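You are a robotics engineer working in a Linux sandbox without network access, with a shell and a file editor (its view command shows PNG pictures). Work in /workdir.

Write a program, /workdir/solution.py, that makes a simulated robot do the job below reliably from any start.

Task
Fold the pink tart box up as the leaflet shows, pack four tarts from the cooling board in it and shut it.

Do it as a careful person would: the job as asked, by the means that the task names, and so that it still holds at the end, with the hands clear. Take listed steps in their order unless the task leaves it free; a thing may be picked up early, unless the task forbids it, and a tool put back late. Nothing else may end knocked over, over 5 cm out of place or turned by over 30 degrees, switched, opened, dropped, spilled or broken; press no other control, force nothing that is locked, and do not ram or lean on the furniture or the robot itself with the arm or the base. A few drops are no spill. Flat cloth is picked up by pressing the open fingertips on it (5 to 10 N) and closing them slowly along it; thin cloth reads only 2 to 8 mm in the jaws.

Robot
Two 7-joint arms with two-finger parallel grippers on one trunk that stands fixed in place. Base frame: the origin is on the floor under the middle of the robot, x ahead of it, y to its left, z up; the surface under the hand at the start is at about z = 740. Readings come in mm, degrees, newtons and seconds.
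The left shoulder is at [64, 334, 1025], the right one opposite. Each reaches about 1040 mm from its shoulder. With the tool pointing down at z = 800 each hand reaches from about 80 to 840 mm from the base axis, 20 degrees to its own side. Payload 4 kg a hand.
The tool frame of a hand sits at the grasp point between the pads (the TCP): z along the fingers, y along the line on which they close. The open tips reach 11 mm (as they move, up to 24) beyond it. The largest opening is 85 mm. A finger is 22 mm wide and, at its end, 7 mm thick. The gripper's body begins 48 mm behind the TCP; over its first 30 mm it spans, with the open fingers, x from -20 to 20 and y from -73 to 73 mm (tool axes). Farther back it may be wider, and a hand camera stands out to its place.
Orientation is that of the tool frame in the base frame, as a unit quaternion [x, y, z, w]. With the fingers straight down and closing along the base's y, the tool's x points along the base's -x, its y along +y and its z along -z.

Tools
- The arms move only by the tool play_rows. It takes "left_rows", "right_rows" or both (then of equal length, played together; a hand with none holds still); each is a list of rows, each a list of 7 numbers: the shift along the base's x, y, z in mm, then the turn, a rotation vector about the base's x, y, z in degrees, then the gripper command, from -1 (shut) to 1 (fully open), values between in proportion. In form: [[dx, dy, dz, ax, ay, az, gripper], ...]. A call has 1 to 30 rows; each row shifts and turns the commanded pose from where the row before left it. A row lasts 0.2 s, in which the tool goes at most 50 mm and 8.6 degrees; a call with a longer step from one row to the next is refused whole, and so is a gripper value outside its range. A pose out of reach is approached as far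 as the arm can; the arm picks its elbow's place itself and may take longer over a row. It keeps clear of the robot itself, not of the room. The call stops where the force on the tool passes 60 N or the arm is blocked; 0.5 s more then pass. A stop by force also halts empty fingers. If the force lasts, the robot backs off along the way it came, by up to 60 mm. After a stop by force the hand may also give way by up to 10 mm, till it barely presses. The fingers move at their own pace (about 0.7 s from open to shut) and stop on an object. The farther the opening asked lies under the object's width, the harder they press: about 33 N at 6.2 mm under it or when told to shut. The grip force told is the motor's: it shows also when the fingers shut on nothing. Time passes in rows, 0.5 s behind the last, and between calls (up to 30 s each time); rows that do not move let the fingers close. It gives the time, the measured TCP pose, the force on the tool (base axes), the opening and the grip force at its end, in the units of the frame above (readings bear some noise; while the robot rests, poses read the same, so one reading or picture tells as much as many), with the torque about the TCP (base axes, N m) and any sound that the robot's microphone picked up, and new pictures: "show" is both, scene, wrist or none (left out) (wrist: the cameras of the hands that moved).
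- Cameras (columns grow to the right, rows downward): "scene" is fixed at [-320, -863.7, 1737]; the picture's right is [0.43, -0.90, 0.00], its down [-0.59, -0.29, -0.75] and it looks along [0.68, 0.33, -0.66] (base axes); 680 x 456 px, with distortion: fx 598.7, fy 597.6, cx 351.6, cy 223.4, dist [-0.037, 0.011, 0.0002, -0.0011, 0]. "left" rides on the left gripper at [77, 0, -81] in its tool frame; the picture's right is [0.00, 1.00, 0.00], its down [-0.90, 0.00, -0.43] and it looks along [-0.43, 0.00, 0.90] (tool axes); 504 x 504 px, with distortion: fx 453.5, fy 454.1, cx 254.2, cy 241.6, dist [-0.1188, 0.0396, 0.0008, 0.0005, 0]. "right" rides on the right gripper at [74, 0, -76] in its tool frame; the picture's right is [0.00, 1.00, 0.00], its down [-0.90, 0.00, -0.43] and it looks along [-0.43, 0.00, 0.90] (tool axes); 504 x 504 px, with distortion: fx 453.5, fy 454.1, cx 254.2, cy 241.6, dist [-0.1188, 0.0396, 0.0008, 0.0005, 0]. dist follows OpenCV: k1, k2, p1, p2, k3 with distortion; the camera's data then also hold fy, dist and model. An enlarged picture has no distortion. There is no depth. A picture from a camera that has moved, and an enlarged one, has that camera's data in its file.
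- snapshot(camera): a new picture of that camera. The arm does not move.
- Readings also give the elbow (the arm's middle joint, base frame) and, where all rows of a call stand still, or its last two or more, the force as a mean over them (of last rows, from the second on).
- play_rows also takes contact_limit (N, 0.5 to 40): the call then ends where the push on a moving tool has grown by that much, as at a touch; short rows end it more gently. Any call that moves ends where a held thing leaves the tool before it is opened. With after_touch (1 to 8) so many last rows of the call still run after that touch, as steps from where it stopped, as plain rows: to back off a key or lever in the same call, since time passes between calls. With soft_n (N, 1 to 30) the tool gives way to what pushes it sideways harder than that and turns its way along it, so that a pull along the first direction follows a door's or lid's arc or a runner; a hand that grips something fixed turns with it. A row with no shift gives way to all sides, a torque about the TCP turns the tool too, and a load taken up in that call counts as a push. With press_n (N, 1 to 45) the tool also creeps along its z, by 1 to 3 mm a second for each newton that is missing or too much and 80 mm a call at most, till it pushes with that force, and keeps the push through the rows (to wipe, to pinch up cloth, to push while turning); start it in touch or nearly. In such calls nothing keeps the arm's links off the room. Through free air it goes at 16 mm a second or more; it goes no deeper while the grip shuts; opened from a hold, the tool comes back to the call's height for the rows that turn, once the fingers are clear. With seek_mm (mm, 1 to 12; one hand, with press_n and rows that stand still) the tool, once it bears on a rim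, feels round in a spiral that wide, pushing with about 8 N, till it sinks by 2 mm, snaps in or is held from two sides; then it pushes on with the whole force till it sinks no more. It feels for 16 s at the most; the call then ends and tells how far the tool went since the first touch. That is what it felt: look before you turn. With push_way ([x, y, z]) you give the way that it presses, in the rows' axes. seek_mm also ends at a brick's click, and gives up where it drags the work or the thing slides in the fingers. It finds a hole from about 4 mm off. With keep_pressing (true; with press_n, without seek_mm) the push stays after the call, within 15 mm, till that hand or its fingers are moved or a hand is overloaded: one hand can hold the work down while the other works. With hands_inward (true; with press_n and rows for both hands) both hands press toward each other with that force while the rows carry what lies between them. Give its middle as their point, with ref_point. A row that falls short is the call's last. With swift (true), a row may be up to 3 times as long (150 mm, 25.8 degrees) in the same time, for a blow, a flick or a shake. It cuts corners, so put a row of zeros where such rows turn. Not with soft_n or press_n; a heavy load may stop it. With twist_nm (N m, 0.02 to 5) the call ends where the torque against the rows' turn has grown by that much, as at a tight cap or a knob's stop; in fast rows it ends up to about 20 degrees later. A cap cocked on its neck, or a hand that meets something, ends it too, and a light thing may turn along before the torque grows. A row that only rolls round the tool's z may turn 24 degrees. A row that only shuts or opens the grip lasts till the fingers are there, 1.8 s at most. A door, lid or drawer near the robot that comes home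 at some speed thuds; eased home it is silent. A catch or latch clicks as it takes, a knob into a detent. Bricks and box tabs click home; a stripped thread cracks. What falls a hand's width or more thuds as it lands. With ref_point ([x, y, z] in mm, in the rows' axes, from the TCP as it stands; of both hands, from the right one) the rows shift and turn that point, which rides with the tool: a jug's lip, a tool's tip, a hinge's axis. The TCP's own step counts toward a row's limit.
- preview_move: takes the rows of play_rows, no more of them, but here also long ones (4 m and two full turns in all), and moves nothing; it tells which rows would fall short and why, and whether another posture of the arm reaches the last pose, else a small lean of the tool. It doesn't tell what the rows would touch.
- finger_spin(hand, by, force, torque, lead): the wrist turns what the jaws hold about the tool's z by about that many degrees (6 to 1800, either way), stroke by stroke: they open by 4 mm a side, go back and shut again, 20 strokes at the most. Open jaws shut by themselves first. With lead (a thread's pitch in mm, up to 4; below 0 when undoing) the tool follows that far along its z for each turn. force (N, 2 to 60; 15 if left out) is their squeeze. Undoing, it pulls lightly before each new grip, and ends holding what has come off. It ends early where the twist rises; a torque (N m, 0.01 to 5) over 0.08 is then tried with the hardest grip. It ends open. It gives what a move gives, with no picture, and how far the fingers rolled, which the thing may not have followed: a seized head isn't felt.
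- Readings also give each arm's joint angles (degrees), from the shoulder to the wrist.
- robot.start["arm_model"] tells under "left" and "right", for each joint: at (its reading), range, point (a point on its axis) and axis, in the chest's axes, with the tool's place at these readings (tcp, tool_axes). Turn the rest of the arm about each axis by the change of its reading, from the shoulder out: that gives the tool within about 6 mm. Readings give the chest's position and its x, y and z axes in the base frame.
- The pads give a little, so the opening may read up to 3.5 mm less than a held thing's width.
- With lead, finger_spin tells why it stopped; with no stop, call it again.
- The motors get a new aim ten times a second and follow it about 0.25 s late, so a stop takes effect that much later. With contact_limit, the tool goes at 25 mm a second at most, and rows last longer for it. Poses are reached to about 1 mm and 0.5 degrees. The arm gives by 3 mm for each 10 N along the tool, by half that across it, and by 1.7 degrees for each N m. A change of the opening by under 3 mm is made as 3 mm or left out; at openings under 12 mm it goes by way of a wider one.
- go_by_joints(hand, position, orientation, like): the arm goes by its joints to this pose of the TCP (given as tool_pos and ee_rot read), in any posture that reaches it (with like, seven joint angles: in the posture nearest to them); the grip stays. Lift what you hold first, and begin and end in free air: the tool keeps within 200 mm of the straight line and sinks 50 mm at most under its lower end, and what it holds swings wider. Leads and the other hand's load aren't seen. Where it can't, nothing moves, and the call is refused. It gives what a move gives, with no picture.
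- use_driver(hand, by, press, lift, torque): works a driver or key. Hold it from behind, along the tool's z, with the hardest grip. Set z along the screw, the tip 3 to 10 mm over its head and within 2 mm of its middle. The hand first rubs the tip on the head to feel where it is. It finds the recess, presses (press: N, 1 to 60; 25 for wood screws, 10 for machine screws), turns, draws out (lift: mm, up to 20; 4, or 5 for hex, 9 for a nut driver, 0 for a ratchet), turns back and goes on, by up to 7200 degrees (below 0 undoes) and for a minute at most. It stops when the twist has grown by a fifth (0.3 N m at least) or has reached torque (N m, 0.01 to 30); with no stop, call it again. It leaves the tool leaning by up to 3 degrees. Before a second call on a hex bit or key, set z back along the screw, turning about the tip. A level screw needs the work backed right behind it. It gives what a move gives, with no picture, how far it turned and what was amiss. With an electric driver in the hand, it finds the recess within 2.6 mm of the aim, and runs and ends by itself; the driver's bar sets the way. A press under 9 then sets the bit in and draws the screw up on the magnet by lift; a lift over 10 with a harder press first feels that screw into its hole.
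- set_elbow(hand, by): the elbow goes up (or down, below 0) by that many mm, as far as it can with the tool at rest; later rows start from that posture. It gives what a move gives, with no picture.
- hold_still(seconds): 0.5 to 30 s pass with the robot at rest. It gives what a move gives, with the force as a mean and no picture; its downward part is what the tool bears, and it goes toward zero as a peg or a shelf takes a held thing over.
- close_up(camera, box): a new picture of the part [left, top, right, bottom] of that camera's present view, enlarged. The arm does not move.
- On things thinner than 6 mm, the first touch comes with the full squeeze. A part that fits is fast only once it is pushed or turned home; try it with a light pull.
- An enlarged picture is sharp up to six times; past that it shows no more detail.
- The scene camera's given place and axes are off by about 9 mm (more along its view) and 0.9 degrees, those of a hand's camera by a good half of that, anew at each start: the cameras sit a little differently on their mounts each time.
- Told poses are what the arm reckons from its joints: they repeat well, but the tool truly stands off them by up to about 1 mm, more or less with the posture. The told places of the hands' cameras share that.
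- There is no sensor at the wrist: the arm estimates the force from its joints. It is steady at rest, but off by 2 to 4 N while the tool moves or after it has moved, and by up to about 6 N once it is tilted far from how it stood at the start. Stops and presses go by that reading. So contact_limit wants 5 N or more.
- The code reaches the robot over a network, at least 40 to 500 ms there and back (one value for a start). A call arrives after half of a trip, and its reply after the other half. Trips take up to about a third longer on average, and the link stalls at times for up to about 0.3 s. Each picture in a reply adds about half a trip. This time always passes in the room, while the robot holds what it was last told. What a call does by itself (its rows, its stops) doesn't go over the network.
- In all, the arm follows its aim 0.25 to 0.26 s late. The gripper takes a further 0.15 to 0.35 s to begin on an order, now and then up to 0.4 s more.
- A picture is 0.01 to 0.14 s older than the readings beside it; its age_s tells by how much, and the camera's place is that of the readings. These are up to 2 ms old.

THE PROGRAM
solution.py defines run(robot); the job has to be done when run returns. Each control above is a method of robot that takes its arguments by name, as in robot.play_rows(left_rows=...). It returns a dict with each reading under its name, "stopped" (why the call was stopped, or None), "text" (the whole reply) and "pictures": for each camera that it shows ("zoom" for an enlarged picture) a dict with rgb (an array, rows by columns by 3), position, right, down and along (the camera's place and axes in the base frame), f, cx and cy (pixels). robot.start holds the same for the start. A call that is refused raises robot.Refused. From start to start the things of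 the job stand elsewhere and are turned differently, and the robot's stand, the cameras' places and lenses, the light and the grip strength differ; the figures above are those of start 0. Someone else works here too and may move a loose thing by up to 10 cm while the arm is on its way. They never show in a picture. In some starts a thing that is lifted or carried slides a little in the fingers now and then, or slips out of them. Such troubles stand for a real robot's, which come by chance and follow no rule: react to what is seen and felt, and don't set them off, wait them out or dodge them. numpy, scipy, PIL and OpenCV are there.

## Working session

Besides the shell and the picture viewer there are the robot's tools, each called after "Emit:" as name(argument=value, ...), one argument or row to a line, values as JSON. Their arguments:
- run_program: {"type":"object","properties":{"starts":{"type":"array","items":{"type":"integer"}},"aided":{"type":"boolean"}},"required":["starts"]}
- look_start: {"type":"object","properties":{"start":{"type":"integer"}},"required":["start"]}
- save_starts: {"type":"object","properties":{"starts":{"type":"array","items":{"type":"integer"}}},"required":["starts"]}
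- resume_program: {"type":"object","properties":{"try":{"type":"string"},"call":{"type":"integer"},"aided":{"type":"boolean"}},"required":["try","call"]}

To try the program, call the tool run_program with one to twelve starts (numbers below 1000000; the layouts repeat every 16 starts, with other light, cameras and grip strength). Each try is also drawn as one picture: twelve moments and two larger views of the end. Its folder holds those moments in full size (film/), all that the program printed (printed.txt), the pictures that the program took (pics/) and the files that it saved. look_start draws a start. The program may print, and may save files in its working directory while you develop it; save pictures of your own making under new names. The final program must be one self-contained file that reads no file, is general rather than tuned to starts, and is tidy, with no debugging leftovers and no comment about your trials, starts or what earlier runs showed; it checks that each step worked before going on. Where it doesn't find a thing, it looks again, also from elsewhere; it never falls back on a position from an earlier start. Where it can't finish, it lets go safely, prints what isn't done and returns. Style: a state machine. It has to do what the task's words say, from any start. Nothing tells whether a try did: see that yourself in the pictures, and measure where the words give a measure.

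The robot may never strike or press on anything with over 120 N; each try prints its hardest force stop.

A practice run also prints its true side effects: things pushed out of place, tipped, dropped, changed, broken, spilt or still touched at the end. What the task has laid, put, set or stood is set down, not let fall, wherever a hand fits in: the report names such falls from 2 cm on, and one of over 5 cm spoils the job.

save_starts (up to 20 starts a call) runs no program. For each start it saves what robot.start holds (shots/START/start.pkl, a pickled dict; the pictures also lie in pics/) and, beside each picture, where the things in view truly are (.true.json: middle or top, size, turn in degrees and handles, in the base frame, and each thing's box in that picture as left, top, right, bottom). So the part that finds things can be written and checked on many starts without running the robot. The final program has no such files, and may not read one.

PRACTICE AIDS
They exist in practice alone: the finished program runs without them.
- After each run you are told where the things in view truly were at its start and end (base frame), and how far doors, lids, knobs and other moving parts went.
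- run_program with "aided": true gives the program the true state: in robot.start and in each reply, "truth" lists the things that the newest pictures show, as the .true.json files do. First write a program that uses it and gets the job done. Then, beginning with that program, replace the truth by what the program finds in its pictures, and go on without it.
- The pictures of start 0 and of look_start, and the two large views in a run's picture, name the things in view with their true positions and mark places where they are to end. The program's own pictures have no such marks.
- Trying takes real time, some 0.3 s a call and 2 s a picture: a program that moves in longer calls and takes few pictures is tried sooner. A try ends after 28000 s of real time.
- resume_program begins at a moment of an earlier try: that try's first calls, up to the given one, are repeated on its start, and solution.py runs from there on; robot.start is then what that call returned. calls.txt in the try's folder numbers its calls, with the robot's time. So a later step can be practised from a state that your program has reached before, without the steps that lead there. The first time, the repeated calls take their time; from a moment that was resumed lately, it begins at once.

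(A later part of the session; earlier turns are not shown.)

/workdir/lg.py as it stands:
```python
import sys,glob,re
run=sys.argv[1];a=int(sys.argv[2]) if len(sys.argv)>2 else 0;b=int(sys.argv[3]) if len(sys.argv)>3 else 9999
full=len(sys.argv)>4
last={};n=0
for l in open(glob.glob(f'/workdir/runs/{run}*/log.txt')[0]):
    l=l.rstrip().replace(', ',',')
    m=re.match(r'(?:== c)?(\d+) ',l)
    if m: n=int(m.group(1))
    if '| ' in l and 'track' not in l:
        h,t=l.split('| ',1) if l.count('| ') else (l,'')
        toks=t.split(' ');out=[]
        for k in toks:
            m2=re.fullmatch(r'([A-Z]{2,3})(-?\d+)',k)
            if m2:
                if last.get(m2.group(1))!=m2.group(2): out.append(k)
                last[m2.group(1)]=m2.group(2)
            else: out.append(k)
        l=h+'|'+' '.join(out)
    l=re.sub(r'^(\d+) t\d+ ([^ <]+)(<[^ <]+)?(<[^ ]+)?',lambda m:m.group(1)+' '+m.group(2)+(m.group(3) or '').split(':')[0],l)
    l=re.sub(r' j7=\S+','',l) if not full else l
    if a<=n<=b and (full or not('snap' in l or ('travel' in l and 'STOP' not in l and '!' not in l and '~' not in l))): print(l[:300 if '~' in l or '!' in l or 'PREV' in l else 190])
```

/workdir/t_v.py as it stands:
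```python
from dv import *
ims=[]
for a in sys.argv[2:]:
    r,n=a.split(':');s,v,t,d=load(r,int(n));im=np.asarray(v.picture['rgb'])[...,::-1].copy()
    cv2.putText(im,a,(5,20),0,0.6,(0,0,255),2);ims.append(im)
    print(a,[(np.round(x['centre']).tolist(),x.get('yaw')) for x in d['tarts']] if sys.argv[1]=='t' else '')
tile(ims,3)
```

```bash
cd /workdir && grep -n "^==" runs/065_start26/log.txt | cut -c1-200 | sed -n 1,16p; a=$(grep "^== .*fold_lid" runs/065_start26/log.txt | head -1 | sed 's/== c\([0-9]*\).*/\1/'); b=$(grep "^== .*fold_right_wing" runs/065_start26/log.txt | head -1 | sed 's/== c\([0-9]*\).*/\1/'); python lg.py 065_start26 $((a+25)) $b full | cut -c1-230
```

```text
1:== c0 t0 find_box err[564.0, -453.0, 0.0] 141.0   | 
4:== c2 t5 survey err[-18.5, -9.0, 0.0] 1.0   | 
26:== c23 t47 place_box err[0.4, 0.0, 0.9] -0.2  edge 205,233 | 
68:== c59 t122 calibrate err[0.1, -0.3, 0.9] -0.0  edge 44,39 | 
83:== c73 t154 fold_right_side err[0.0, 0.0, 0.9] 0.1  edge 44,39 | 
109:== c97 t200 fold_left_side err[-0.4, 0.7, 0.9] -0.2 RBE-43/-34 RFE-29/-34 edge 49,40 | RS92 RBE-34 RFE-34
141:== c126 t260 fold_back_ears err[0.5, -0.4, 0.9] -0.5 RBE-38/-34 edge 53,41 | LS92 LBE-36 LFE-36 RS91 RBE-34 RFE-34
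161:== c145 t315 fold_front_ears err[0.2, 0.1, 0.9] -0.1  edge 55,41 | LS83 LBE93 LFE-35 RS86 RBE89 RFE-34
194:== c176 t394 roll_front err[0.0, 0.1, 0.9] 0.1  edge 53,43 | LS88 LBE93 LFE86 RS88 RBE89 RFE83
242:== c222 t490 fold_back_wall err[-0.8, -0.4, 0.9] -0.0  edge 50,37 | FW89 WT82 IW97 LS90 LBE93 LFE90 RS90 RBE89 RFE90
266:== c244 t536 fold_lid err[0.2, -0.0, 0.9] 0.4 BW44/37 LID-10/0 edge 48,42 | FW89 WT82 IW97 BW37 LS90 LBE93 LFE90 RS90 RBE89 RFE90
331:== c304 t662 fold_right_wing err[0.7, -0.7, 0.9] 0.2 BW7/1 LID-9/0 edge 51,46 | FW89 WT82 IW97 FL93 LS90 LBE93 LFE90 LW97 RS90 RBE89 RFE90
359:== c330 t718 raise_lid err[-0.0, -2.2, 0.9] 0.4 LID-6/0 FL98/93 edge 48,36 | FW89 WT82 IW97 BW3 FL93 LS90 LBE93 LFE90 LW97 RS90 RBE89 RFE90 RW98
383:== c352 t766 check_box err[-1.6, 0.3, 0.9] -0.0 BW45/41 LID-8/0 edge 46,37 | FW89 WT82 IW97 BW41 FL93 LS90 LBE93 LFE90 LW97 RS90 RBE89 RFE90 RW98
390:== c357 t775 find_tart err[0.1, 0.8, 0.9] -0.2 BW44/41 LID-8/-2 edge 47,39 | FW89 WT82 IW97 BW41 LID-2 FL93 LS90 LBE93 LFE90 LW97 RS90 RBE89 RFE90 RW98
395:== c361 t783 pick_tart err[0.1, 0.8, 0.9] -0.2 BW44/41 LID-8/-2 edge 47,39 | FW89 WT82 IW97 BW41 LID-2 FL93 LS90 LBE93 LFE90 LW97 RS90 RBE89 RFE90 RW98
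269 wait:647<overfold L0 tip[-6.9,172.8,10.7] F[5.0,-3.3,32.2] w0.0g22.2 j7=80/62/16/76/35/5/-60,el481 |box[0.1,-0.6] 0.4
270 overfold:1216<lift_by_edge R6 tip[-108.9,232.2,80.4] F[3.6,-0.1,-1.8] w0.0g25.0 j7=-28/27/2/114/-1/39/-16,el658 |box[0.1,-0.6] 0.4 LW97
271 rise:805<lift_by_edge R3 tip[-107.7,232.0,166.0] F[1.9,1.7,-2.1] w0.0g24.5 j7=-28/18/2/108/-1/54/-16,el684 |box[0.1,-0.6] 0.4
272 travel:761<look R3 tip[-65.6,199.7,212.0] F[1.3,1.1,-0.1] w84.9g0.1 j7=-21/13/1/109/0/59/-24,el695 |box[0.1,-0.6] 0.4
273 look:1075<working_on snap right |box[0.1,-0.6] 0.4
   track True 0.88 0.8s err[0.8,-0.7,0.9] 0.5  | est LW98
274 travel:761<lift_by_edge R13 tip[-10.4,332.2,175.7] F[1.8,0.1,-0.5] w0.0g20.5 j7=-26/7/20/122/-3/56/-89,el702 |box[0.0,-0.1] 0.5
275 probe:1150<touch_table R4 tip[-9.8,331.5,9.0] F[1.7,0.9,-0.7] w0.0g19.9 j7=-36/31/10/134/-17/20/-76,el644 |box[0.0,-0.1] 0.5
276 probe:1152<touch_table R3 tip[-9.6,331.8,0.7] F[4.5,2.1,12.6] w0.0g20.3 j7=-37/33/9/135/-17/18/-75,el638 |box[0.0,-0.1] 0.5
277 lift_by_edge:1279<fold R7 tip[-11.1,320.0,0.6] F[3.6,23.6,9.9] w0.0g22.4 j7=-32/33/11/134/-18/18/-78,el637 |box[0.1,-2.9] 0.5
278 lift_by_edge:1282<fold R9 tip[-10.3,304.8,22.2] F[2.3,0.4,-0.8] w0.0g20.3 j7=-29/29/13/134/-17/23/-80,el652 |box[-0.5,-5.0] 0.5 FL7
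279 lift_by_edge:1284<fold R1 tip[-9.9,331.8,24.8] F[4.0,0.2,1.3] w0.0g20.0 j7=-35/28/11/134/-14/23/-78,el654 |box[-0.5,-5.0] 0.5
280 rise:805<lift_by_edge R4 tip[-10.2,331.7,165.8] F[3.7,-0.0,-1.8] w0.0g20.1 j7=-26/8/20/123/-3/53/-89,el702 |box[-0.5,-5.0] 0.5
281 travel:761<look R13 tip[-65.4,200.0,213.5] F[3.9,3.2,-0.3] w84.9g0.0 j7=-20/13/2/108/-0/59/-24,el695 |box[-0.5,-5.0] 0.5
282 look:1075<working_on snap right |box[-0.5,-5.0] 0.5
   track True 0.88 0.8s err[0.5,-1.3,0.9] 0.3 FL0/7 | est FL0
283 travel:761<lift_by_edge R13 tip[-10.1,332.3,174.6] F[3.5,0.4,0.9] w0.0g26.1 j7=-24/7/21/122/-3/55/-90,el702 |box[0.5,-1.3] 0.3
284 probe:1150<touch_table R4 tip[-9.8,331.8,10.0] F[2.9,2.1,1.9] w0.0g25.5 j7=-35/31/11/134/-16/20/-77,el644 |box[0.5,-1.3] 0.3
285 probe:1152<touch_table R3 tip[-9.7,331.3,0.5] F[3.8,-0.9,8.1] w0.0g25.7 j7=-36/33/9/135/-17/18/-76,el638 |box[0.5,-1.3] 0.3
286 lift_by_edge:1279<fold R7 tip[-11.2,319.1,0.9] F[1.2,29.0,6.2] w0.0g21.8 j7=-31/33/11/134/-18/19/-80,el637 |box[-0.2,-3.4] 0.3
287 lift_by_edge:1282<fold R9 tip[-11.3,307.0,22.8] F[-2.3,8.4,0.6] w0.0g22.4 j7=-28/29/13/133/-17/24/-81,el652 |box[-0.1,-4.9] 0.3 FL50
288 lift_by_edge:1284<fold R1 tip[-9.4,330.6,25.6] F[1.7,-1.0,-0.5] w0.0g25.5 j7=-33/28/13/133/-16/24/-77,el654 |box[-0.1,-4.9] 0.3 FL22
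289 rise:805<lift_by_edge R4 tip[-10.3,331.8,166.6] F[2.5,0.3,-0.1] w0.0g25.3 j7=-24/8/22/123/-4/54/-89,el701 |box[-0.1,-4.9] 0.3
290 travel:761<look R13 tip[-65.1,199.2,211.7] F[2.7,0.6,0.5] w84.9g0.1 j7=-21/13/0/108/0/59/-25,el694 |box[-0.1,-4.9] 0.3
291 look:1075<working_on snap right |box[-0.1,-4.9] 0.3
   track True 0.84 0.8s err[0.1,-2.3,0.9] 0.0 FL39/22 | est FL39
292 travel:761<lift_by_edge R13 tip[-19.4,330.7,175.2] F[1.4,-1.0,1.4] w0.0g26.0 j7=-25/7/19/122/-3/54/-90,el702 |box[0.1,-2.3] 0.0
293 lift_by_edge:1290<fold R5 tip[-20.3,332.2,5.9] F[2.8,-0.2,0.8] w0.0g25.6 j7=-35/32/10/134/-19/18/-74,el642 |box[0.1,-2.3] 0.0
294 lift_by_edge:1291<fold R8 tip[-20.6,298.5,21.3] F[3.0,5.9,0.9] w0.0g22.2 j7=-27/29/12/132/-17/22/-83,el651 |box[0.1,-2.3] 0.0 FL73
295 overfold:1210<lift_by_edge R11 tip[-20.0,263.2,13.3] F[1.6,4.0,3.6] w0.0g22.2 j7=-21/31/12/132/-19/21/-87,el644 |box[0.8,-1.5] 0.0 FL157
296 overfold:1213<lift_by_edge R3 tip[-20.1,263.3,13.3] F[1.4,3.8,3.5] w0.0g21.9 j7=-21/31/12/132/-19/21/-87,el644 |box[0.8,-1.5] 0.0
297 overfold:1213<lift_by_edge R3 tip[-20.1,263.3,13.3] F[1.3,3.7,3.4] w0.0g22.0 j7=-21/31/12/132/-19/21/-87,el644 |box[0.1,-0.8] 0.0
298 overfold:1213<lift_by_edge R3 tip[-20.3,263.9,14.3] F[1.3,1.2,2.6] w0.0g22.0 j7=-21/31/12/132/-18/21/-87,el645 |box[0.1,-0.8] 0.0 FL154
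299 overfold:1213<lift_by_edge R3 tip[-20.1,263.5,13.3] F[3.0,0.9,5.0] w0.0g22.0 j7=-21/31/12/131/-19/21/-87,el644 |box[0.1,-0.8] 0.0 FL156
300 wait:647<overfold L0 tip[-6.5,172.0,10.9] F[3.1,-9.1,34.2] w0.0g21.7 j7=80/62/16/76/34/5/-60,el480 R0 tip[-20.3,263.5,13.2] F[3.5,1.5,4.7] w0.0g22.0 j7=-21/31/12/131/-19/21/-87,el644 |bo
301 overfold:1216<lift_by_edge R6 tip[-20.3,317.2,79.5] F[3.2,-0.7,0.3] w0.0g25.7 j7=-25/20/18/130/-11/34/-84,el680 |box[0.1,-0.8] 0.0 FL93
302 rise:805<lift_by_edge R3 tip[-20.3,317.3,165.6] F[2.0,0.7,-1.0] w0.0g26.0 j7=-20/8/22/122/-4/52/-91,el701 |box[0.1,-0.8] 0.0
303 travel:761<look R13 tip[-65.3,200.1,212.8] F[2.0,3.4,-1.1] w85.2g0.0 j7=-17/13/5/108/-1/59/-23,el694 |box[0.1,-0.8] 0.0
304 look:1075<working_on snap right |box[0.1,-0.8] 0.0
   track True 0.86 0.8s err[0.7,-0.7,0.9] 0.2  | est FL95
== c304 t662 fold_right_wing err[0.7,-0.7,0.9] 0.2 BW7/1 LID-9/0 edge 51,46 |
```

```bash
cd /workdir && grep -h "est FL" runs/06[0-5]_start*/log.txt runs/05[3-9]_start*/log.txt | sed 's/err.*\] *[-0-9.]* //' | cut -c1-90 | awk '{$1="";$2="";$4="";print}' | sort | uniq -c | sort -k4 | head -50; grep -h "^== .*fold_right_wing" runs/06[0-5]_start*/log.txt runs/05[3-9]_start*/log.txt | grep -o " FL[0-9]* " | sort | uniq -c; grep -n "^==\|FAIL" runs/065_start31/log.txt | cut -c1-200 | sed -n 7,30p
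```

```text
      1   0.82  BW0/3 FL65/59 | est FL65
      1   0.85  BW0/3 FL66/59 RS78/90 | est FL66
      1   0.92  WT84/81 FL67/63 | est FL67
      1   0.94  | est FL64
      1   0.86  | est FL95
      1   0.88  FL0/7 | est FL0
      1   0.88  FL0/8 | est FL0
      1   0.84  FL39/22 | est FL39
      1   0.76  FL54/4 | est FL54
      1   0.94  FL6/4 | est FL6
      1   0.92  FL63/60 | est FL63
      1   0.88  FL64/62 | est FL64
      1   0.89  FL64/61 | est FL64
      1   0.89  FL65/61 | est FL65
      1   0.91  FL65/58 | est FL65
      1   0.93  WT84/81 | est FL66
      1   0.90  WT84/81 | est FL67
      1   0.93  WT84/81 | est FL67
      1   0.93  FL76/73 | est FL76
      1  FL58 
      2  FL59 
      1  FL60 
      2  FL61 
      1  FL62 
      2  FL63 
      1  FL65 
      2  FL66 
      1  FL73 
      1  FL93 
121:== c108 t192 fold_back_ears err[-0.3, 1.2, 0.4] -0.1  edge 43,39 | LS87 LBE-16 LFE-16 RS90 RBE-31 RFE-31
140:== c126 t239 fold_front_ears err[-0.2, 1.1, 0.4] 0.2  edge 45,39 | LS80 LBE92 LFE-16 RS84 RBE91 RFE-31
172:== c156 t306 roll_front err[-0.5, 1.5, 0.4] -0.2  edge 42,39 | LS85 LBE92 LFE85 RS88 RBE91 RFE84
199:FAILURE roll_front the front wall did not rise
204:== c185 t365 roll_front err[2.8, 1.3, 0.4] -0.0 FW41/50 WT0/-5 IW0/-27 edge 46,42 | FW50 WT-5 IW-27 LS84 LBE92 LFE85 RS85 RBE91 RFE84
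256:FAILURE roll_front the tabs did not click into their slots
261:== c238 t517 roll_front err[-0.5, 3.4, 0.4] -0.9 FW61/64 IW0/-18 LS90/70 RS88/73 RBE87/91 edge 24,47 | FW64 IW-18 LS70 LBE92 LFE90 RS73 RBE91 RFE90
278:FAILURE roll_front the left arm stopped: stopped in row 3 (left hand): the force on the tool passed its limit at 64 N (the readings are from after the stop); the commanded pose is now the measured
286:== c261 t562 roll_front err[-0.6, 0.2, 0.4] -0.1 FW57/65 WT0/9 IW0/27 LS88/71 edge 27,46 | FW65 WT9 IW27 LS71 LBE92 LFE90 RS73 RBE91 RFE90
323:FAILURE roll_front the tabs did not click into their slots
```

```bash
cd /workdir && python lg.py 065_start31 156 238 full | grep -v "touches:721\|lift_elbow" | cut -c1-215
```

```text
156 look:1075<working_on snap left |box[-0.9,1.2] -0.2
   track True 0.96 0.7s err[-0.5,1.5,0.4] -0.2  | est RFE85
== c156 t306 roll_front err[-0.5,1.5,0.4] -0.2  edge 42,39 |
157 travel:761<park L4 tip[182.0,-71.3,141.4] F[0.7,0.8,-0.5] w84.8g0.0 j7=59/22/-12/136/76/46/-147,el675 |box[-0.5,0.5] -0.2
158 rise:805<look R4 tip[5.4,54.6,90.7] F[0.3,1.2,0.1] w0.0g21.1 j7=7/42/-18/93/-24/38/-2,el598 |box[0.5,2.5] -0.2
159 travel:761<look R5 tip[-65.4,44.8,212.1] F[0.8,1.7,0.0] w85.2g0.0 j7=30/49/0/46/-0/85/-30,el559 |box[0.5,2.5] -0.2
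160 look:1075<hold snap right |box[0.5,2.5] -0.2
   track True 0.90 0.2s err[-0.9,0.7,0.4] -0.2  | est
162 travel:761<approach R4 tip[10.8,37.5,95.5] F[1.5,0.3,1.9] w0.0g23.3 j7=23/46/-7/74/-10/62/-24,el575 |box[-0.9,0.7] -0.2
164 press_down:1193<hold R6 tip[10.0,37.2,3.7] F[9.8,6.8,33.4] w0.0g19.0 j7=22/54/-8/78/-10/50/-20,el534 |box[-0.9,0.7] -0.2
165 press_down:1195<hold R3 tip[9.9,37.1,3.7] F[4.7,4.0,31.6] w0.0g18.9 j7=22/53/-8/79/-10/49/-20,el536 |box[-0.9,0.7] -0.2
166 travel:761<look L3 tip[124.4,-59.9,194.4] F[1.5,0.2,-0.1] w84.8g0.0 j7=52/15/-10/134/85/40/-134,el692 |box[-0.9,0.7] -0.2
167 look:1075<roll_front snap left |box[-0.9,0.7] -0.2
   track True 0.95 0.2s err[0.1,1.5,0.4] -0.2  | est
169 travel:761<approach L11 tip[112.6,-169.7,67.6] F[1.4,0.6,-1.9] w0.0g21.1 j7=-62/64/-59/131/176/-8/-82,el477 |box[0.1,1.5] -0.2
170 raise_wall:1334<roll_front L3 tip[102.7,-166.1,-36.4] F[2.5,0.8,-1.8] w0.0g21.3 j7=-56/79/-49/127/177/2/-70,el373 |box[0.1,0.5] -0.2
175 raise_wall:1337<roll_front L21 tip[54.0,-95.2,32.1] F[10.5,-13.8,5.6] w0.0g20.9 j7=-44/69/-56/124/152/2/-64,el440 |box[-4.0,4.4] -0.2 FW92 WT-12 IW-56 LS84 LFE107 RS86 RFE118
176 wait:647<raise_wall L0 tip[53.9,-94.4,32.4] F[9.5,-12.5,5.9] w0.0g20.6 j7=-44/69/-56/124/152/2/-64,el439 R0 tip[6.7,41.1,3.6] F[2.6,8.1,33.2] w0.0g19.4 j7=22/53/-8/79/-10/48/-20,el536 |b
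177 raise_wall:1339<roll_front L7 tip[113.3,-156.3,95.2] F[2.8,0.1,-2.2] w0.0g21.1 j7=-58/55/-58/132/146/-10/-59,el530 |box[-4.0,4.4] -0.2 FW51 WT-5 IW-27 LFE85 RFE84
178 rise:805<look L2 tip[112.9,-155.2,114.3] F[2.3,0.1,-1.3] w0.0g21.4 j7=-59/51/-58/132/142/-14/-57,el555 |box[-4.0,4.4] -0.2
180 travel:761<look L11 tip[123.7,-59.7,194.5] F[1.1,1.3,-0.8] w85.2g0.0 j7=118/36/84/136/-50/6/2,el623 |box[-4.0,4.4] -0.2
181 look:1075<working_on snap left |box[-4.0,4.4] -0.2
   track True 0.83 0.9s err[-0.2,1.3,0.4] -0.0 FW41/51 WT0/-5 IW0/-27 | est FW41
FAILURE roll_front the front wall did not rise
182 rise:805<withdraw R5 tip[18.4,37.5,156.0] F[0.5,-0.7,-0.4] w0.0g23.8 j7=23/42/-7/70/-10/69/-24,el598 |box[2.8,1.3] -0.0 FW50
183 travel:761<park R6 tip[-19.8,235.3,246.1] F[0.5,-0.3,-0.1] w0.0g23.4 j7=13/30/-1/73/0/77/-15,el649 |box[2.8,1.3] -0.0
185 travel:761<park L3 tip[183.4,-71.1,141.0] F[1.1,0.8,0.3] w85.2g0.1 j7=110/28/59/139/57/12/-118,el655 |box[2.8,1.3] -0.0
== c185 t365 roll_front err[2.8,1.3,0.4] -0.0 FW41/50 WT0/-5 IW0/-27 edge 46,42 |
186 travel:761<look R6 tip[-64.6,44.4,212.2] F[0.3,0.3,-0.9] w84.8g0.1 j7=30/49/-1/45/1/85/-31,el559 |box[2.8,1.3] -0.0
187 look:1075<hold snap right |box[2.8,1.3] -0.0
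   track True 0.91 0.2s err[-0.9,0.9,0.4] -0.3 FW42/50 WT0/-5 IW0/-27 | est
189 travel:761<approach R4 tip[10.4,37.7,96.7] F[-0.0,0.5,2.3] w0.0g19.1 j7=22/46/-9/74/-9/62/-23,el575 |box[-0.9,0.9] -0.3
191 press_down:1193<hold R6 tip[10.7,36.8,3.8] F[10.8,7.9,34.5] w0.0g18.5 j7=22/54/-9/78/-9/50/-20,el534 |box[-0.9,-0.1] -0.3
192 press_down:1195<hold R3 tip[10.6,36.8,3.7] F[5.9,3.2,32.3] w0.0g19.0 j7=21/54/-9/79/-9/48/-20,el536 |box[-0.9,-0.1] -0.3
194 travel:761<look L3 tip[125.4,-60.1,193.6] F[0.3,-0.3,-0.1] w85.2g0.0 j7=70/15/11/134/83/35/-133,el691 |box[-0.9,-0.1] -0.3
195 look:1075<roll_front snap left |box[-0.9,-0.1] -0.3
   track True 0.83 0.2s err[0.0,0.3,0.4] -0.2 FW41/50 WT0/-5 IW0/-27 | est
197 travel:761<approach L11 tip[112.6,-170.4,68.1] F[2.3,0.9,-1.8] w0.0g23.6 j7=-61/63/-59/131/176/-7/-83,el480 |box[-1.0,0.3] -0.2
198 raise_wall:1334<roll_front L3 tip[101.8,-166.1,-34.6] F[2.1,1.2,-2.7] w0.0g22.9 j7=-56/78/-49/127/176/2/-71,el374 |box[-1.0,0.3] -0.2
201 raise_wall:1337<roll_front L21 tip[54.0,-94.2,31.7] F[7.3,-9.5,3.6] w0.0g23.5 j7=-44/70/-56/124/151/3/-63,el437 |box[-3.0,1.3] -0.2 FW98 WT-10 IW-65 LS75 LFE130 RS79 RFE144
202 wait:647<raise_wall L0 tip[53.6,-92.5,31.4] F[5.8,-6.0,1.9] w0.0g23.1 j7=-43/70/-56/124/150/3/-63,el437 R0 tip[9.0,37.9,3.8] F[3.7,4.8,33.9] w0.0g18.7 j7=21/54/-9/79/-9/49/-20,el535 |box
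203 raise_wall:1339<roll_front L7 tip[113.6,-155.9,95.5] F[2.3,-0.2,-2.0] w0.0g22.8 j7=-58/55/-58/132/144/-9/-57,el529 |box[-3.0,1.3] -0.2 FW56 WT-6 IW-35 LFE85 RFE84
204 rise:805<look L2 tip[113.2,-156.3,114.1] F[1.9,1.1,-2.0] w0.0g22.9 j7=-59/51/-58/132/143/-13/-58,el552 |box[-3.0,1.3] -0.2
206 travel:761<look L11 tip[124.2,-60.1,194.1] F[0.2,-0.2,-1.3] w84.8g0.0 j7=118/37/84/136/-57/7/9,el619 |box[-3.0,1.3] -0.2
207 look:1075<working_on snap left |box[-3.0,1.3] -0.2
   track True 0.44 4.1s err[-0.3,0.9,0.4] 0.5 FW45/56 WT0/-6 IW0/-35 LS83/70 RS83/74 | est FW45
210 travel:761<approach L8 tip[10.5,-203.5,113.1] F[1.7,1.0,-3.5] w44.0g0.0 j7=14/52/52/128/80/-92/-88,el538 |box[-0.3,0.9] 0.5
211 tuck_inner_wall:1353<roll_front L3 tip[10.4,-167.8,48.4] F[1.1,0.8,-2.0] w44.0g0.0 j7=15/62/45/129/69/-93/-82,el480 |box[-0.3,0.9] 0.5
212 tuck_inner_wall:1354<roll_front L18 tip[10.8,-64.1,48.8] F[1.8,0.2,-2.8] w47.6g0.5 j7=50/49/48/130/56/-56/-93,el558 |box[-0.3,0.9] 0.5 FW89 WT-3 IW-26 LFE89 RFE89
213 tuck_inner_wall:1356<roll_front L6 tip[10.0,-65.4,40.1] F[2.4,-4.0,7.9] w42.4g0.8 j7=63/47/51/125/63/-33/-104,el566 |box[-0.3,0.9] 0.5 FW98 IW-30 LFE116 RS73 RFE125
214 tuck_inner_wall:1356<roll_front L5 tip[9.2,-72.8,32.1] F[2.5,-5.5,15.9] w32.4g2.8 j7=65/46/45/121/74/-16/-113,el573 |box[-0.3,0.9] 0.5 FW106 IW-42 LS68 LFE150 RS69 RFE153
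215 tuck_inner_wall:1356<roll_front L4 tip[9.4,-74.3,28.3] F[4.5,-5.5,25.2] w28.8g7.6 j7=66/47/46/120/76/-16/-116,el568 |box[-0.3,0.9] 0.5 FW110 IW-53 LS64 LFE154 RS64 RFE154
216 tuck_inner_wall:1356<roll_front L3 tip[9.3,-72.3,27.9] F[4.4,0.6,28.2] w28.0g18.3 j7=66/47/46/120/75/-17/-114,el566 |box[-0.3,0.9] 0.5 FW112 WT-2 IW-52 LS58 LFE153 RS59 RFE153
217 tuck_inner_wall:1357<roll_front L4 tip[9.2,-71.9,27.8] F[4.0,4.5,27.5] w28.0g18.3 j7=66/48/47/121/74/-18/-114,el565 |box[-0.3,0.9] 0.5 FW113 WT-6 IW-49 LS57 LFE152 RS57 RFE152
218 tuck_inner_wall:1360<roll_front L6 tip[9.3,-72.0,27.8] F[2.4,1.7,23.6] w28.4g19.2 j7=65/49/51/123/66/-28/-106,el557 |box[-0.2,-0.1] 0.5 FW111 WT-13 IW-46 LS56 LFE147 RFE147
219 tuck_inner_wall:1360<roll_front L5 tip[9.3,-74.2,28.5] F[3.3,2.7,22.1] w28.4g18.5 j7=63/50/52/125/62/-34/-101,el554 |box[-0.2,-0.1] 0.5 FW107 WT-14 IW-45 LS57 LFE134 RS58 RFE134
220 tuck_inner_wall:1360<roll_front L6 tip[9.1,-74.0,28.5] F[4.8,4.3,24.7] w27.6g17.9 j7=66/49/51/123/68/-26/-108,el558 |box[-1.2,-0.1] 0.5 FW109 WT-10 LS58 LFE142 RFE143
221 tuck_inner_wall:1360<roll_front L5 tip[9.2,-72.7,28.0] F[3.8,3.7,26.5] w27.6g17.2 j7=66/48/47/120/75/-18/-114,el566 |box[-1.2,-0.1] 0.5 FW112 WT-8 LS57 LFE151 RS57 RFE151
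222 tuck_inner_wall:1361<roll_front L3 tip[9.2,-72.4,27.9] F[2.7,4.3,24.8] w27.6g17.0 j7=66/47/47/120/75/-17/-114,el566 |box[-1.2,-0.1] 0.5 IW-46 RFE152
223 tuck_inner_wall:1362<roll_front L4 tip[9.2,-75.0,34.4] F[2.5,-1.4,8.8] w13.2g0.1 j7=64/45/44/120/80/-15/-117,el580 |box[-1.2,-0.1] 0.5 FW103 IW-25 LS63 LFE126 RS63 RFE127
224 tuck_inner_wall:1363<roll_front L5 tip[31.5,-78.4,83.4] F[0.7,-0.6,1.4] w35.2g0.5 j7=73/39/53/122/104/-15/-142,el607 |box[-1.2,-0.1] 0.5 FW92 IW-20 LS70 LFE93 RS73 RFE94
226 travel:761<tuck_inner_wall L2 tip[-8.8,-78.3,82.4] F[2.9,-0.1,0.6] w3.2g23.7 j7=65/40/47/116/117/-15/-152,el604 |box[-1.2,-0.1] 0.5 FW94 WT3 IW-8 LFE100 RFE102
227 tuck_inner_wall:1367<roll_front L1 tip[-12.0,-71.6,72.8] F[11.1,3.6,33.5] w3.2g24.3 j7=57/38/32/117/118/-3/-152,el616 |box[-1.2,-0.1] 0.5 FW101 WT6 IW-19 LS69 LFE134 RS72 RFE139
228 tuck_inner_wall:1368<roll_front L10 tip[-12.2,-75.4,73.5] F[6.1,1.5,14.4] w2.8g24.2 j7=59/38/36/117/118/-6/-153,el613 |box[-1.2,-0.1] 0.5 FW96 IW-13 LFE109 RFE113
229 rise:805<look L2 tip[-10.6,-78.5,94.7] F[-1.9,0.4,-11.2] w3.2g23.8 j7=67/39/48/116/122/-15/-157,el610 |box[-0.2,-0.1] 0.5 FW84 WT5 IW-7 BW8 LS70 LFE90 RS73 RFE90
231 travel:761<look L5 tip[124.4,-38.9,197.2] F[-0.5,0.9,-0.3] w84.8g0.0 j7=99/98/140/133/93/-94/-147,el226 |box[5.8,-0.9] 5.5 FW64
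232 look:1075<working_on snap left |box[5.8,-0.9] 5.5
   track False 0.24 12.4s err[5.8,-0.9,0.4] 5.5 FW90/64 WT84/0 IW96/-6 LS90/70 RS90/73 | est FW90 WT84 IW96
233 travel:761<look L3 tip[124.4,29.1,194.8] F[1.0,0.5,-0.5] w84.8g0.2 j7=98/105/145/122/90/-102/-163,el173 |box[5.8,-1.9] 5.5
234 look:1075<working_on snap left |box[5.8,-1.9] 5.5
   track True 0.42 11.7s err[-2.7,1.6,0.4] -0.9 FW61/64 IW0/-6 LS90/70 RS88/73 RBE87/91 | est FW61 WT0 IW0
FAILURE roll_front the tabs did not click into their slots
235 rise:805<withdraw R5 tip[14.1,43.3,156.3] F[-0.2,-0.6,0.6] w0.0g19.1 j7=22/42/-8/70/-9/70/-25,el598 |box[-0.5,3.4] -0.9 IW-18
236 travel:761<park R6 tip[-19.6,234.3,246.1] F[0.8,0.2,0.1] w0.0g19.2 j7=12/32/-4/69/2/79/-10,el640 |box[-0.5,3.4] -0.9
237 travel:761<park L4 tip[182.4,-70.0,140.8] F[0.9,1.3,-0.7] w84.8g0.1 j7=98/112/154/137/102/-113/-156,el121 |box[-0.5,3.4] -0.9
238 straighten:790<park L0 tip[182.0,-70.3,141.1] F[0.7,0.4,0.6] w84.8g0.1 j7=73/22/1/137/-103/-40/34,el676 |box[-0.5,3.4] -0.9
== c238 t517 roll_front err[-0.5,3.4,0.4] -0.9 FW61/64 IW0/-18 LS90/70 RS88/73 RBE87/91 edge 24,47 |
```

```bash
cd /workdir && python t_v.py t 065_start31:167 065_start31:181 065_start31:187 065_start31:207; cat devrun.py | head -120
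```

```text
065_start31:167 [([734.0, 330.0, 759.0], 117.0), ([570.0, 358.0, 759.0], -169.0), ([816.0, 316.0, 759.0], 80.0), ([652.0, 344.0, 759.0], 154.0)]
065_start31:181 [([734.0, 330.0, 759.0], 117.0), ([570.0, 358.0, 759.0], -169.0), ([816.0, 316.0, 759.0], 80.0), ([652.0, 344.0, 759.0], 154.0)]
065_start31:187 [([734.0, 330.0, 759.0], 117.0), ([570.0, 358.0, 759.0], -169.0), ([816.0, 316.0, 759.0], 80.0), ([652.0, 344.0, 759.0], 154.0)]
065_start31:207 [([734.0, 330.0, 759.0], 117.0), ([570.0, 358.0, 759.0], -169.0), ([816.0, 316.0, 759.0], 80.0), ([652.0, 344.0, 759.0], 154.0)]
import sys,pickle,time,traceback,json
sys.path.insert(0,'/workdir')
import dv
from core import *
import core,clear
TN={'flap':'lid flap','left wing':'left lid wing','right wing':'right lid wing'}
SH={'front wall':'FW','wall top':'WT','inner wall':'IW','back wall':'BW','lid':'LID','flap':'FL','left side':'LS','right side':'RS','left back ear':'LBE','right back ear':'RBE','left front ear':'LFE','right front ear':'RFE','left wing':'LW','right wing':'RW'}
SPLIT=set()
class Done(BaseException): pass
class Proxy:
    def __init__(s,robot,n=0,start=None):
        s.r=robot;s.n=n;s.Refused=robot.Refused;s.start={**(start or {}),**robot.start};s.truth={};s.tarts=[];s.job=None
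        s.f=open('log.txt','a');s.take(robot.start);s.clock=s.start['clock']
    def take(s,r):
        for t in r.get('truth') or []: s.truth[t['name']]=t
        ts=[t for t in r.get('truth') or [] if t['name']=='tart']
        if ts: s.tarts=ts
    def log(s,*a):
        print(*a,file=s.f,flush=True)
    def tbox(s):
        t=s.truth.get('pink tart box')
        return t and Frame((*t['centre'][:2],740),t['yaw'])
    def tang(s,n): return s.truth.get('pink tart box '+TN.get(n,n),{}).get('now')
    def angles(s):
        return ' '.join(f'{SH[n]}{s.tang(n):.0f}' for n in HINGES if s.tang(n) is not None and abs(s.tang(n))>1.5)
    def __getattr__(s,name):
        def call(**k):
            fr=sys._getframe(1);names=[]
            while fr and len(names)<3:
                if fr.f_code.co_filename.endswith(('core.py','solution.py')) and fr.f_code.co_name not in('move','note','step','run','picture'): names.append(f'{fr.f_code.co_name}:{fr.f_lineno}')
                fr=fr.f_back
            if name=='play_rows' and len(k)==1 and names[0].split(':')[0] in SPLIT and len(next(iter(k.values())))>4:
                (key,rows),=k.items()
                for i in range(0,len(rows),2):
                    r=call(**{key:rows[i:i+2]});s.job.readings.update(r)
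                    if r['stopped']: break
                return r
            t0=time.time()
            try: r=getattr(s.r,name)(**k)
            except s.Refused as e:
                s.log('REFUSED',name,names,e);raise
            t1=time.process_time();s.n+=1;s.take(r);s.clock=r.get('clock',s.clock)
            line=f'{s.n} t{s.clock:.0f} {"<".join(names)}'
            if name=='snapshot': line+=' snap '+k['camera']
            B=s.job.box
            if name=='preview_move':
                if 'fall short' in r['text']: s.log(line,'PREVIEW',r['text'][:230].replace('\n',' '))
                return r
            for h in('left','right'):
                if h+'_rows' in k or k.get('hand')==h or (name=='hold_still' and np.linalg.norm(r[h+'_force'])>5):
                    p=vec(*r[h+'_tool_pos']);R=Rotation.from_quat(r[h+'_ee_rot']).as_matrix()
                    line+=f' {h[0].upper()}{len(k.get(h+"_rows",[]))} tip{np.round(B.from_base(p+R[:,2]*tip_length(min(r[h+"_width"],85))),1).tolist()} F{np.round(vec(*r[h+"_force"])@B.axes,1).tolist()} w{r[h+"_width"]}g{r[h+"_finger_force"]} j7={"/".join("%.0f"%a for a in r[h+"_joint angles"])},el{r[h+"_elbow"][2]-740:.0f}'
            T=s.tbox()
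            if T: line+=f' | box{np.round(B.from_base(T.origin)[:2],1).tolist()} {wrap(T.yaw-B.yaw):.1f} {s.angles()}'
            if name=='play_rows': line+=''.join(' ~'+x for x in clear.report(s.start,s.job.readings,r,k))
            if name=='play_rows' and names[0].startswith('travel') and T:
                g=clear.card_gap({**s.job.state,**{n:s.tang(n) for n in HINGES if s.tang(n) is not None and 0}},s.job.readings,r,k)
                if g[0]<14: line+=' ~CARD %.0f row%d %s %s'%g
            if r.get('stopped'): line+=' STOP '+r['stopped'][:160]
            line+=''.join(' !'+l[:220] for l in r.get('text','').splitlines() if 'heard' in l or 'out of reach' in l)
            s.log(line)
            return r
        return call
class Dev(Job):
    stop_at=None;quiet=False
    def errs(s):
        p=s.robot;T=p.tbox()
        if not T: return ' '.join(f'{SH[n]}{s.state[n]:.0f}' for n in HINGES if abs(s.state[n])>1.5)
        return f'err{np.round(s.box.from_base(T.origin),1).tolist()} {wrap(T.yaw-s.box.yaw):.1f} '+' '.join(f'{SH[n]}{s.state[n]:.0f}/{p.tang(n) if p.tang(n) is None else round(p.tang(n))}' for n in HINGES if abs(s.state[n]-(p.tang(n) or 0))>2.5)
    def picture(s,camera):
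        v=super().picture(camera)
        p=s.robot
        pickle.dump(dict(camera=camera,picture=v.picture,hidden=[c for a in (s.left,s.right) for c in a.outline(whole=a.side!=camera)],state=dict(s.state),truth=dict(p.truth),tarts=p.tarts),open(f'view_{p.n:04d}.pkl','wb'))
        return v
    def __init__(s,robot):
        super().__init__(robot);inner=s.sight.track
        def track(view):
            scans=s.sight.unsure
            pickle.dump((dict(s.state),scans),open(f'scan_{robot.n:04d}.pkl','wb'))
            t=time.process_time();ok=inner(view)
            s.robot.log('   track',ok,f'{s.sight.share:.2f} {time.process_time()-t:.1f}s',s.errs(),'| est',' '.join(f'{SH[n]}{s.state[n]:.0f}' for r in scans for n in r))
            return ok
        s.sight.track=track
    def dump(s,state):
        d={k:v for k,v in s.__dict__.items() if k not in('robot','left','right','readings','sight','carrier') and not callable(v)}
        d['arms']={a.side:{k:v for k,v in a.__dict__.items() if k not in('robot','readings','other')} for a in(s.left,s.right)}
        d['unsure']=s.sight.unsure;d['carrier']=s.carrier and s.carrier.side;d['readings']={k:v for k,v in s.readings.items() if k!='pictures'};d['next']=state;d['truth']=s.robot.truth
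        pickle.dump(d,open(f'state_{s.robot.n:04d}.pkl','wb'))
    def load(s,d):
        d=dict(d)
        for side,a in d.pop('arms').items(): getattr(s,side).__dict__.update(a)
        s.state.update(d.pop('state'));s.sight.unsure=d.pop('unsure',());c=d.pop('carrier');s.carrier=c and getattr(s,c);d.pop('readings');s.robot.truth={**d.pop('truth'),**s.robot.truth}
        n=d.pop('next');s.__dict__.update({k:v for k,v in d.items() if k not in('stop_at','quiet')});return n
    def step(s,state):
        s.dump(state)
        edge='' if s.table is None else f'edge {s.edge_at(-130):.0f},{s.edge_at(130):.0f}'
        line=f'== c{s.robot.n} t{s.robot.clock:.0f} {state} {s.errs()} {edge} | {s.robot.angles()}'
        s.robot.log(line)
        if not s.quiet: print(line[3:])
        if state==s.stop_at: raise Done
        try: return super().step(state)
        except Failure as e:
            s.robot.log('FAILURE',state,e)
            if s.quiet: print(f'c{s.robot.n}',end=' ')
            raise
def go(robot,resume=None,stop_at=None,state=None,quiet=False,patch=None):
    if resume:
        import glob
        d=pickle.load(open(glob.glob(f'/workdir/runs/{resume[0]}*/state_{resume[1]:04d}.pkl')[0],'rb'))
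        p=Proxy(robot,resume[1],d['readings']);j=Dev(p);first=j.load(d)
    else:
        p=Proxy(robot);j=Dev(p);first='find_box'
    p.job=j;j.stop_at=stop_at;j.quiet=quiet
    if patch: patch(j)
    t=time.time()
    try: j.run(state or first)
    except Done: pass
    except Exception: print(traceback.format_exc()[-900:])
    print(f'end c{p.n} t{p.clock:.0f} real {time.time()-t:.0f}s',j.errs(),'|',p.angles())
```

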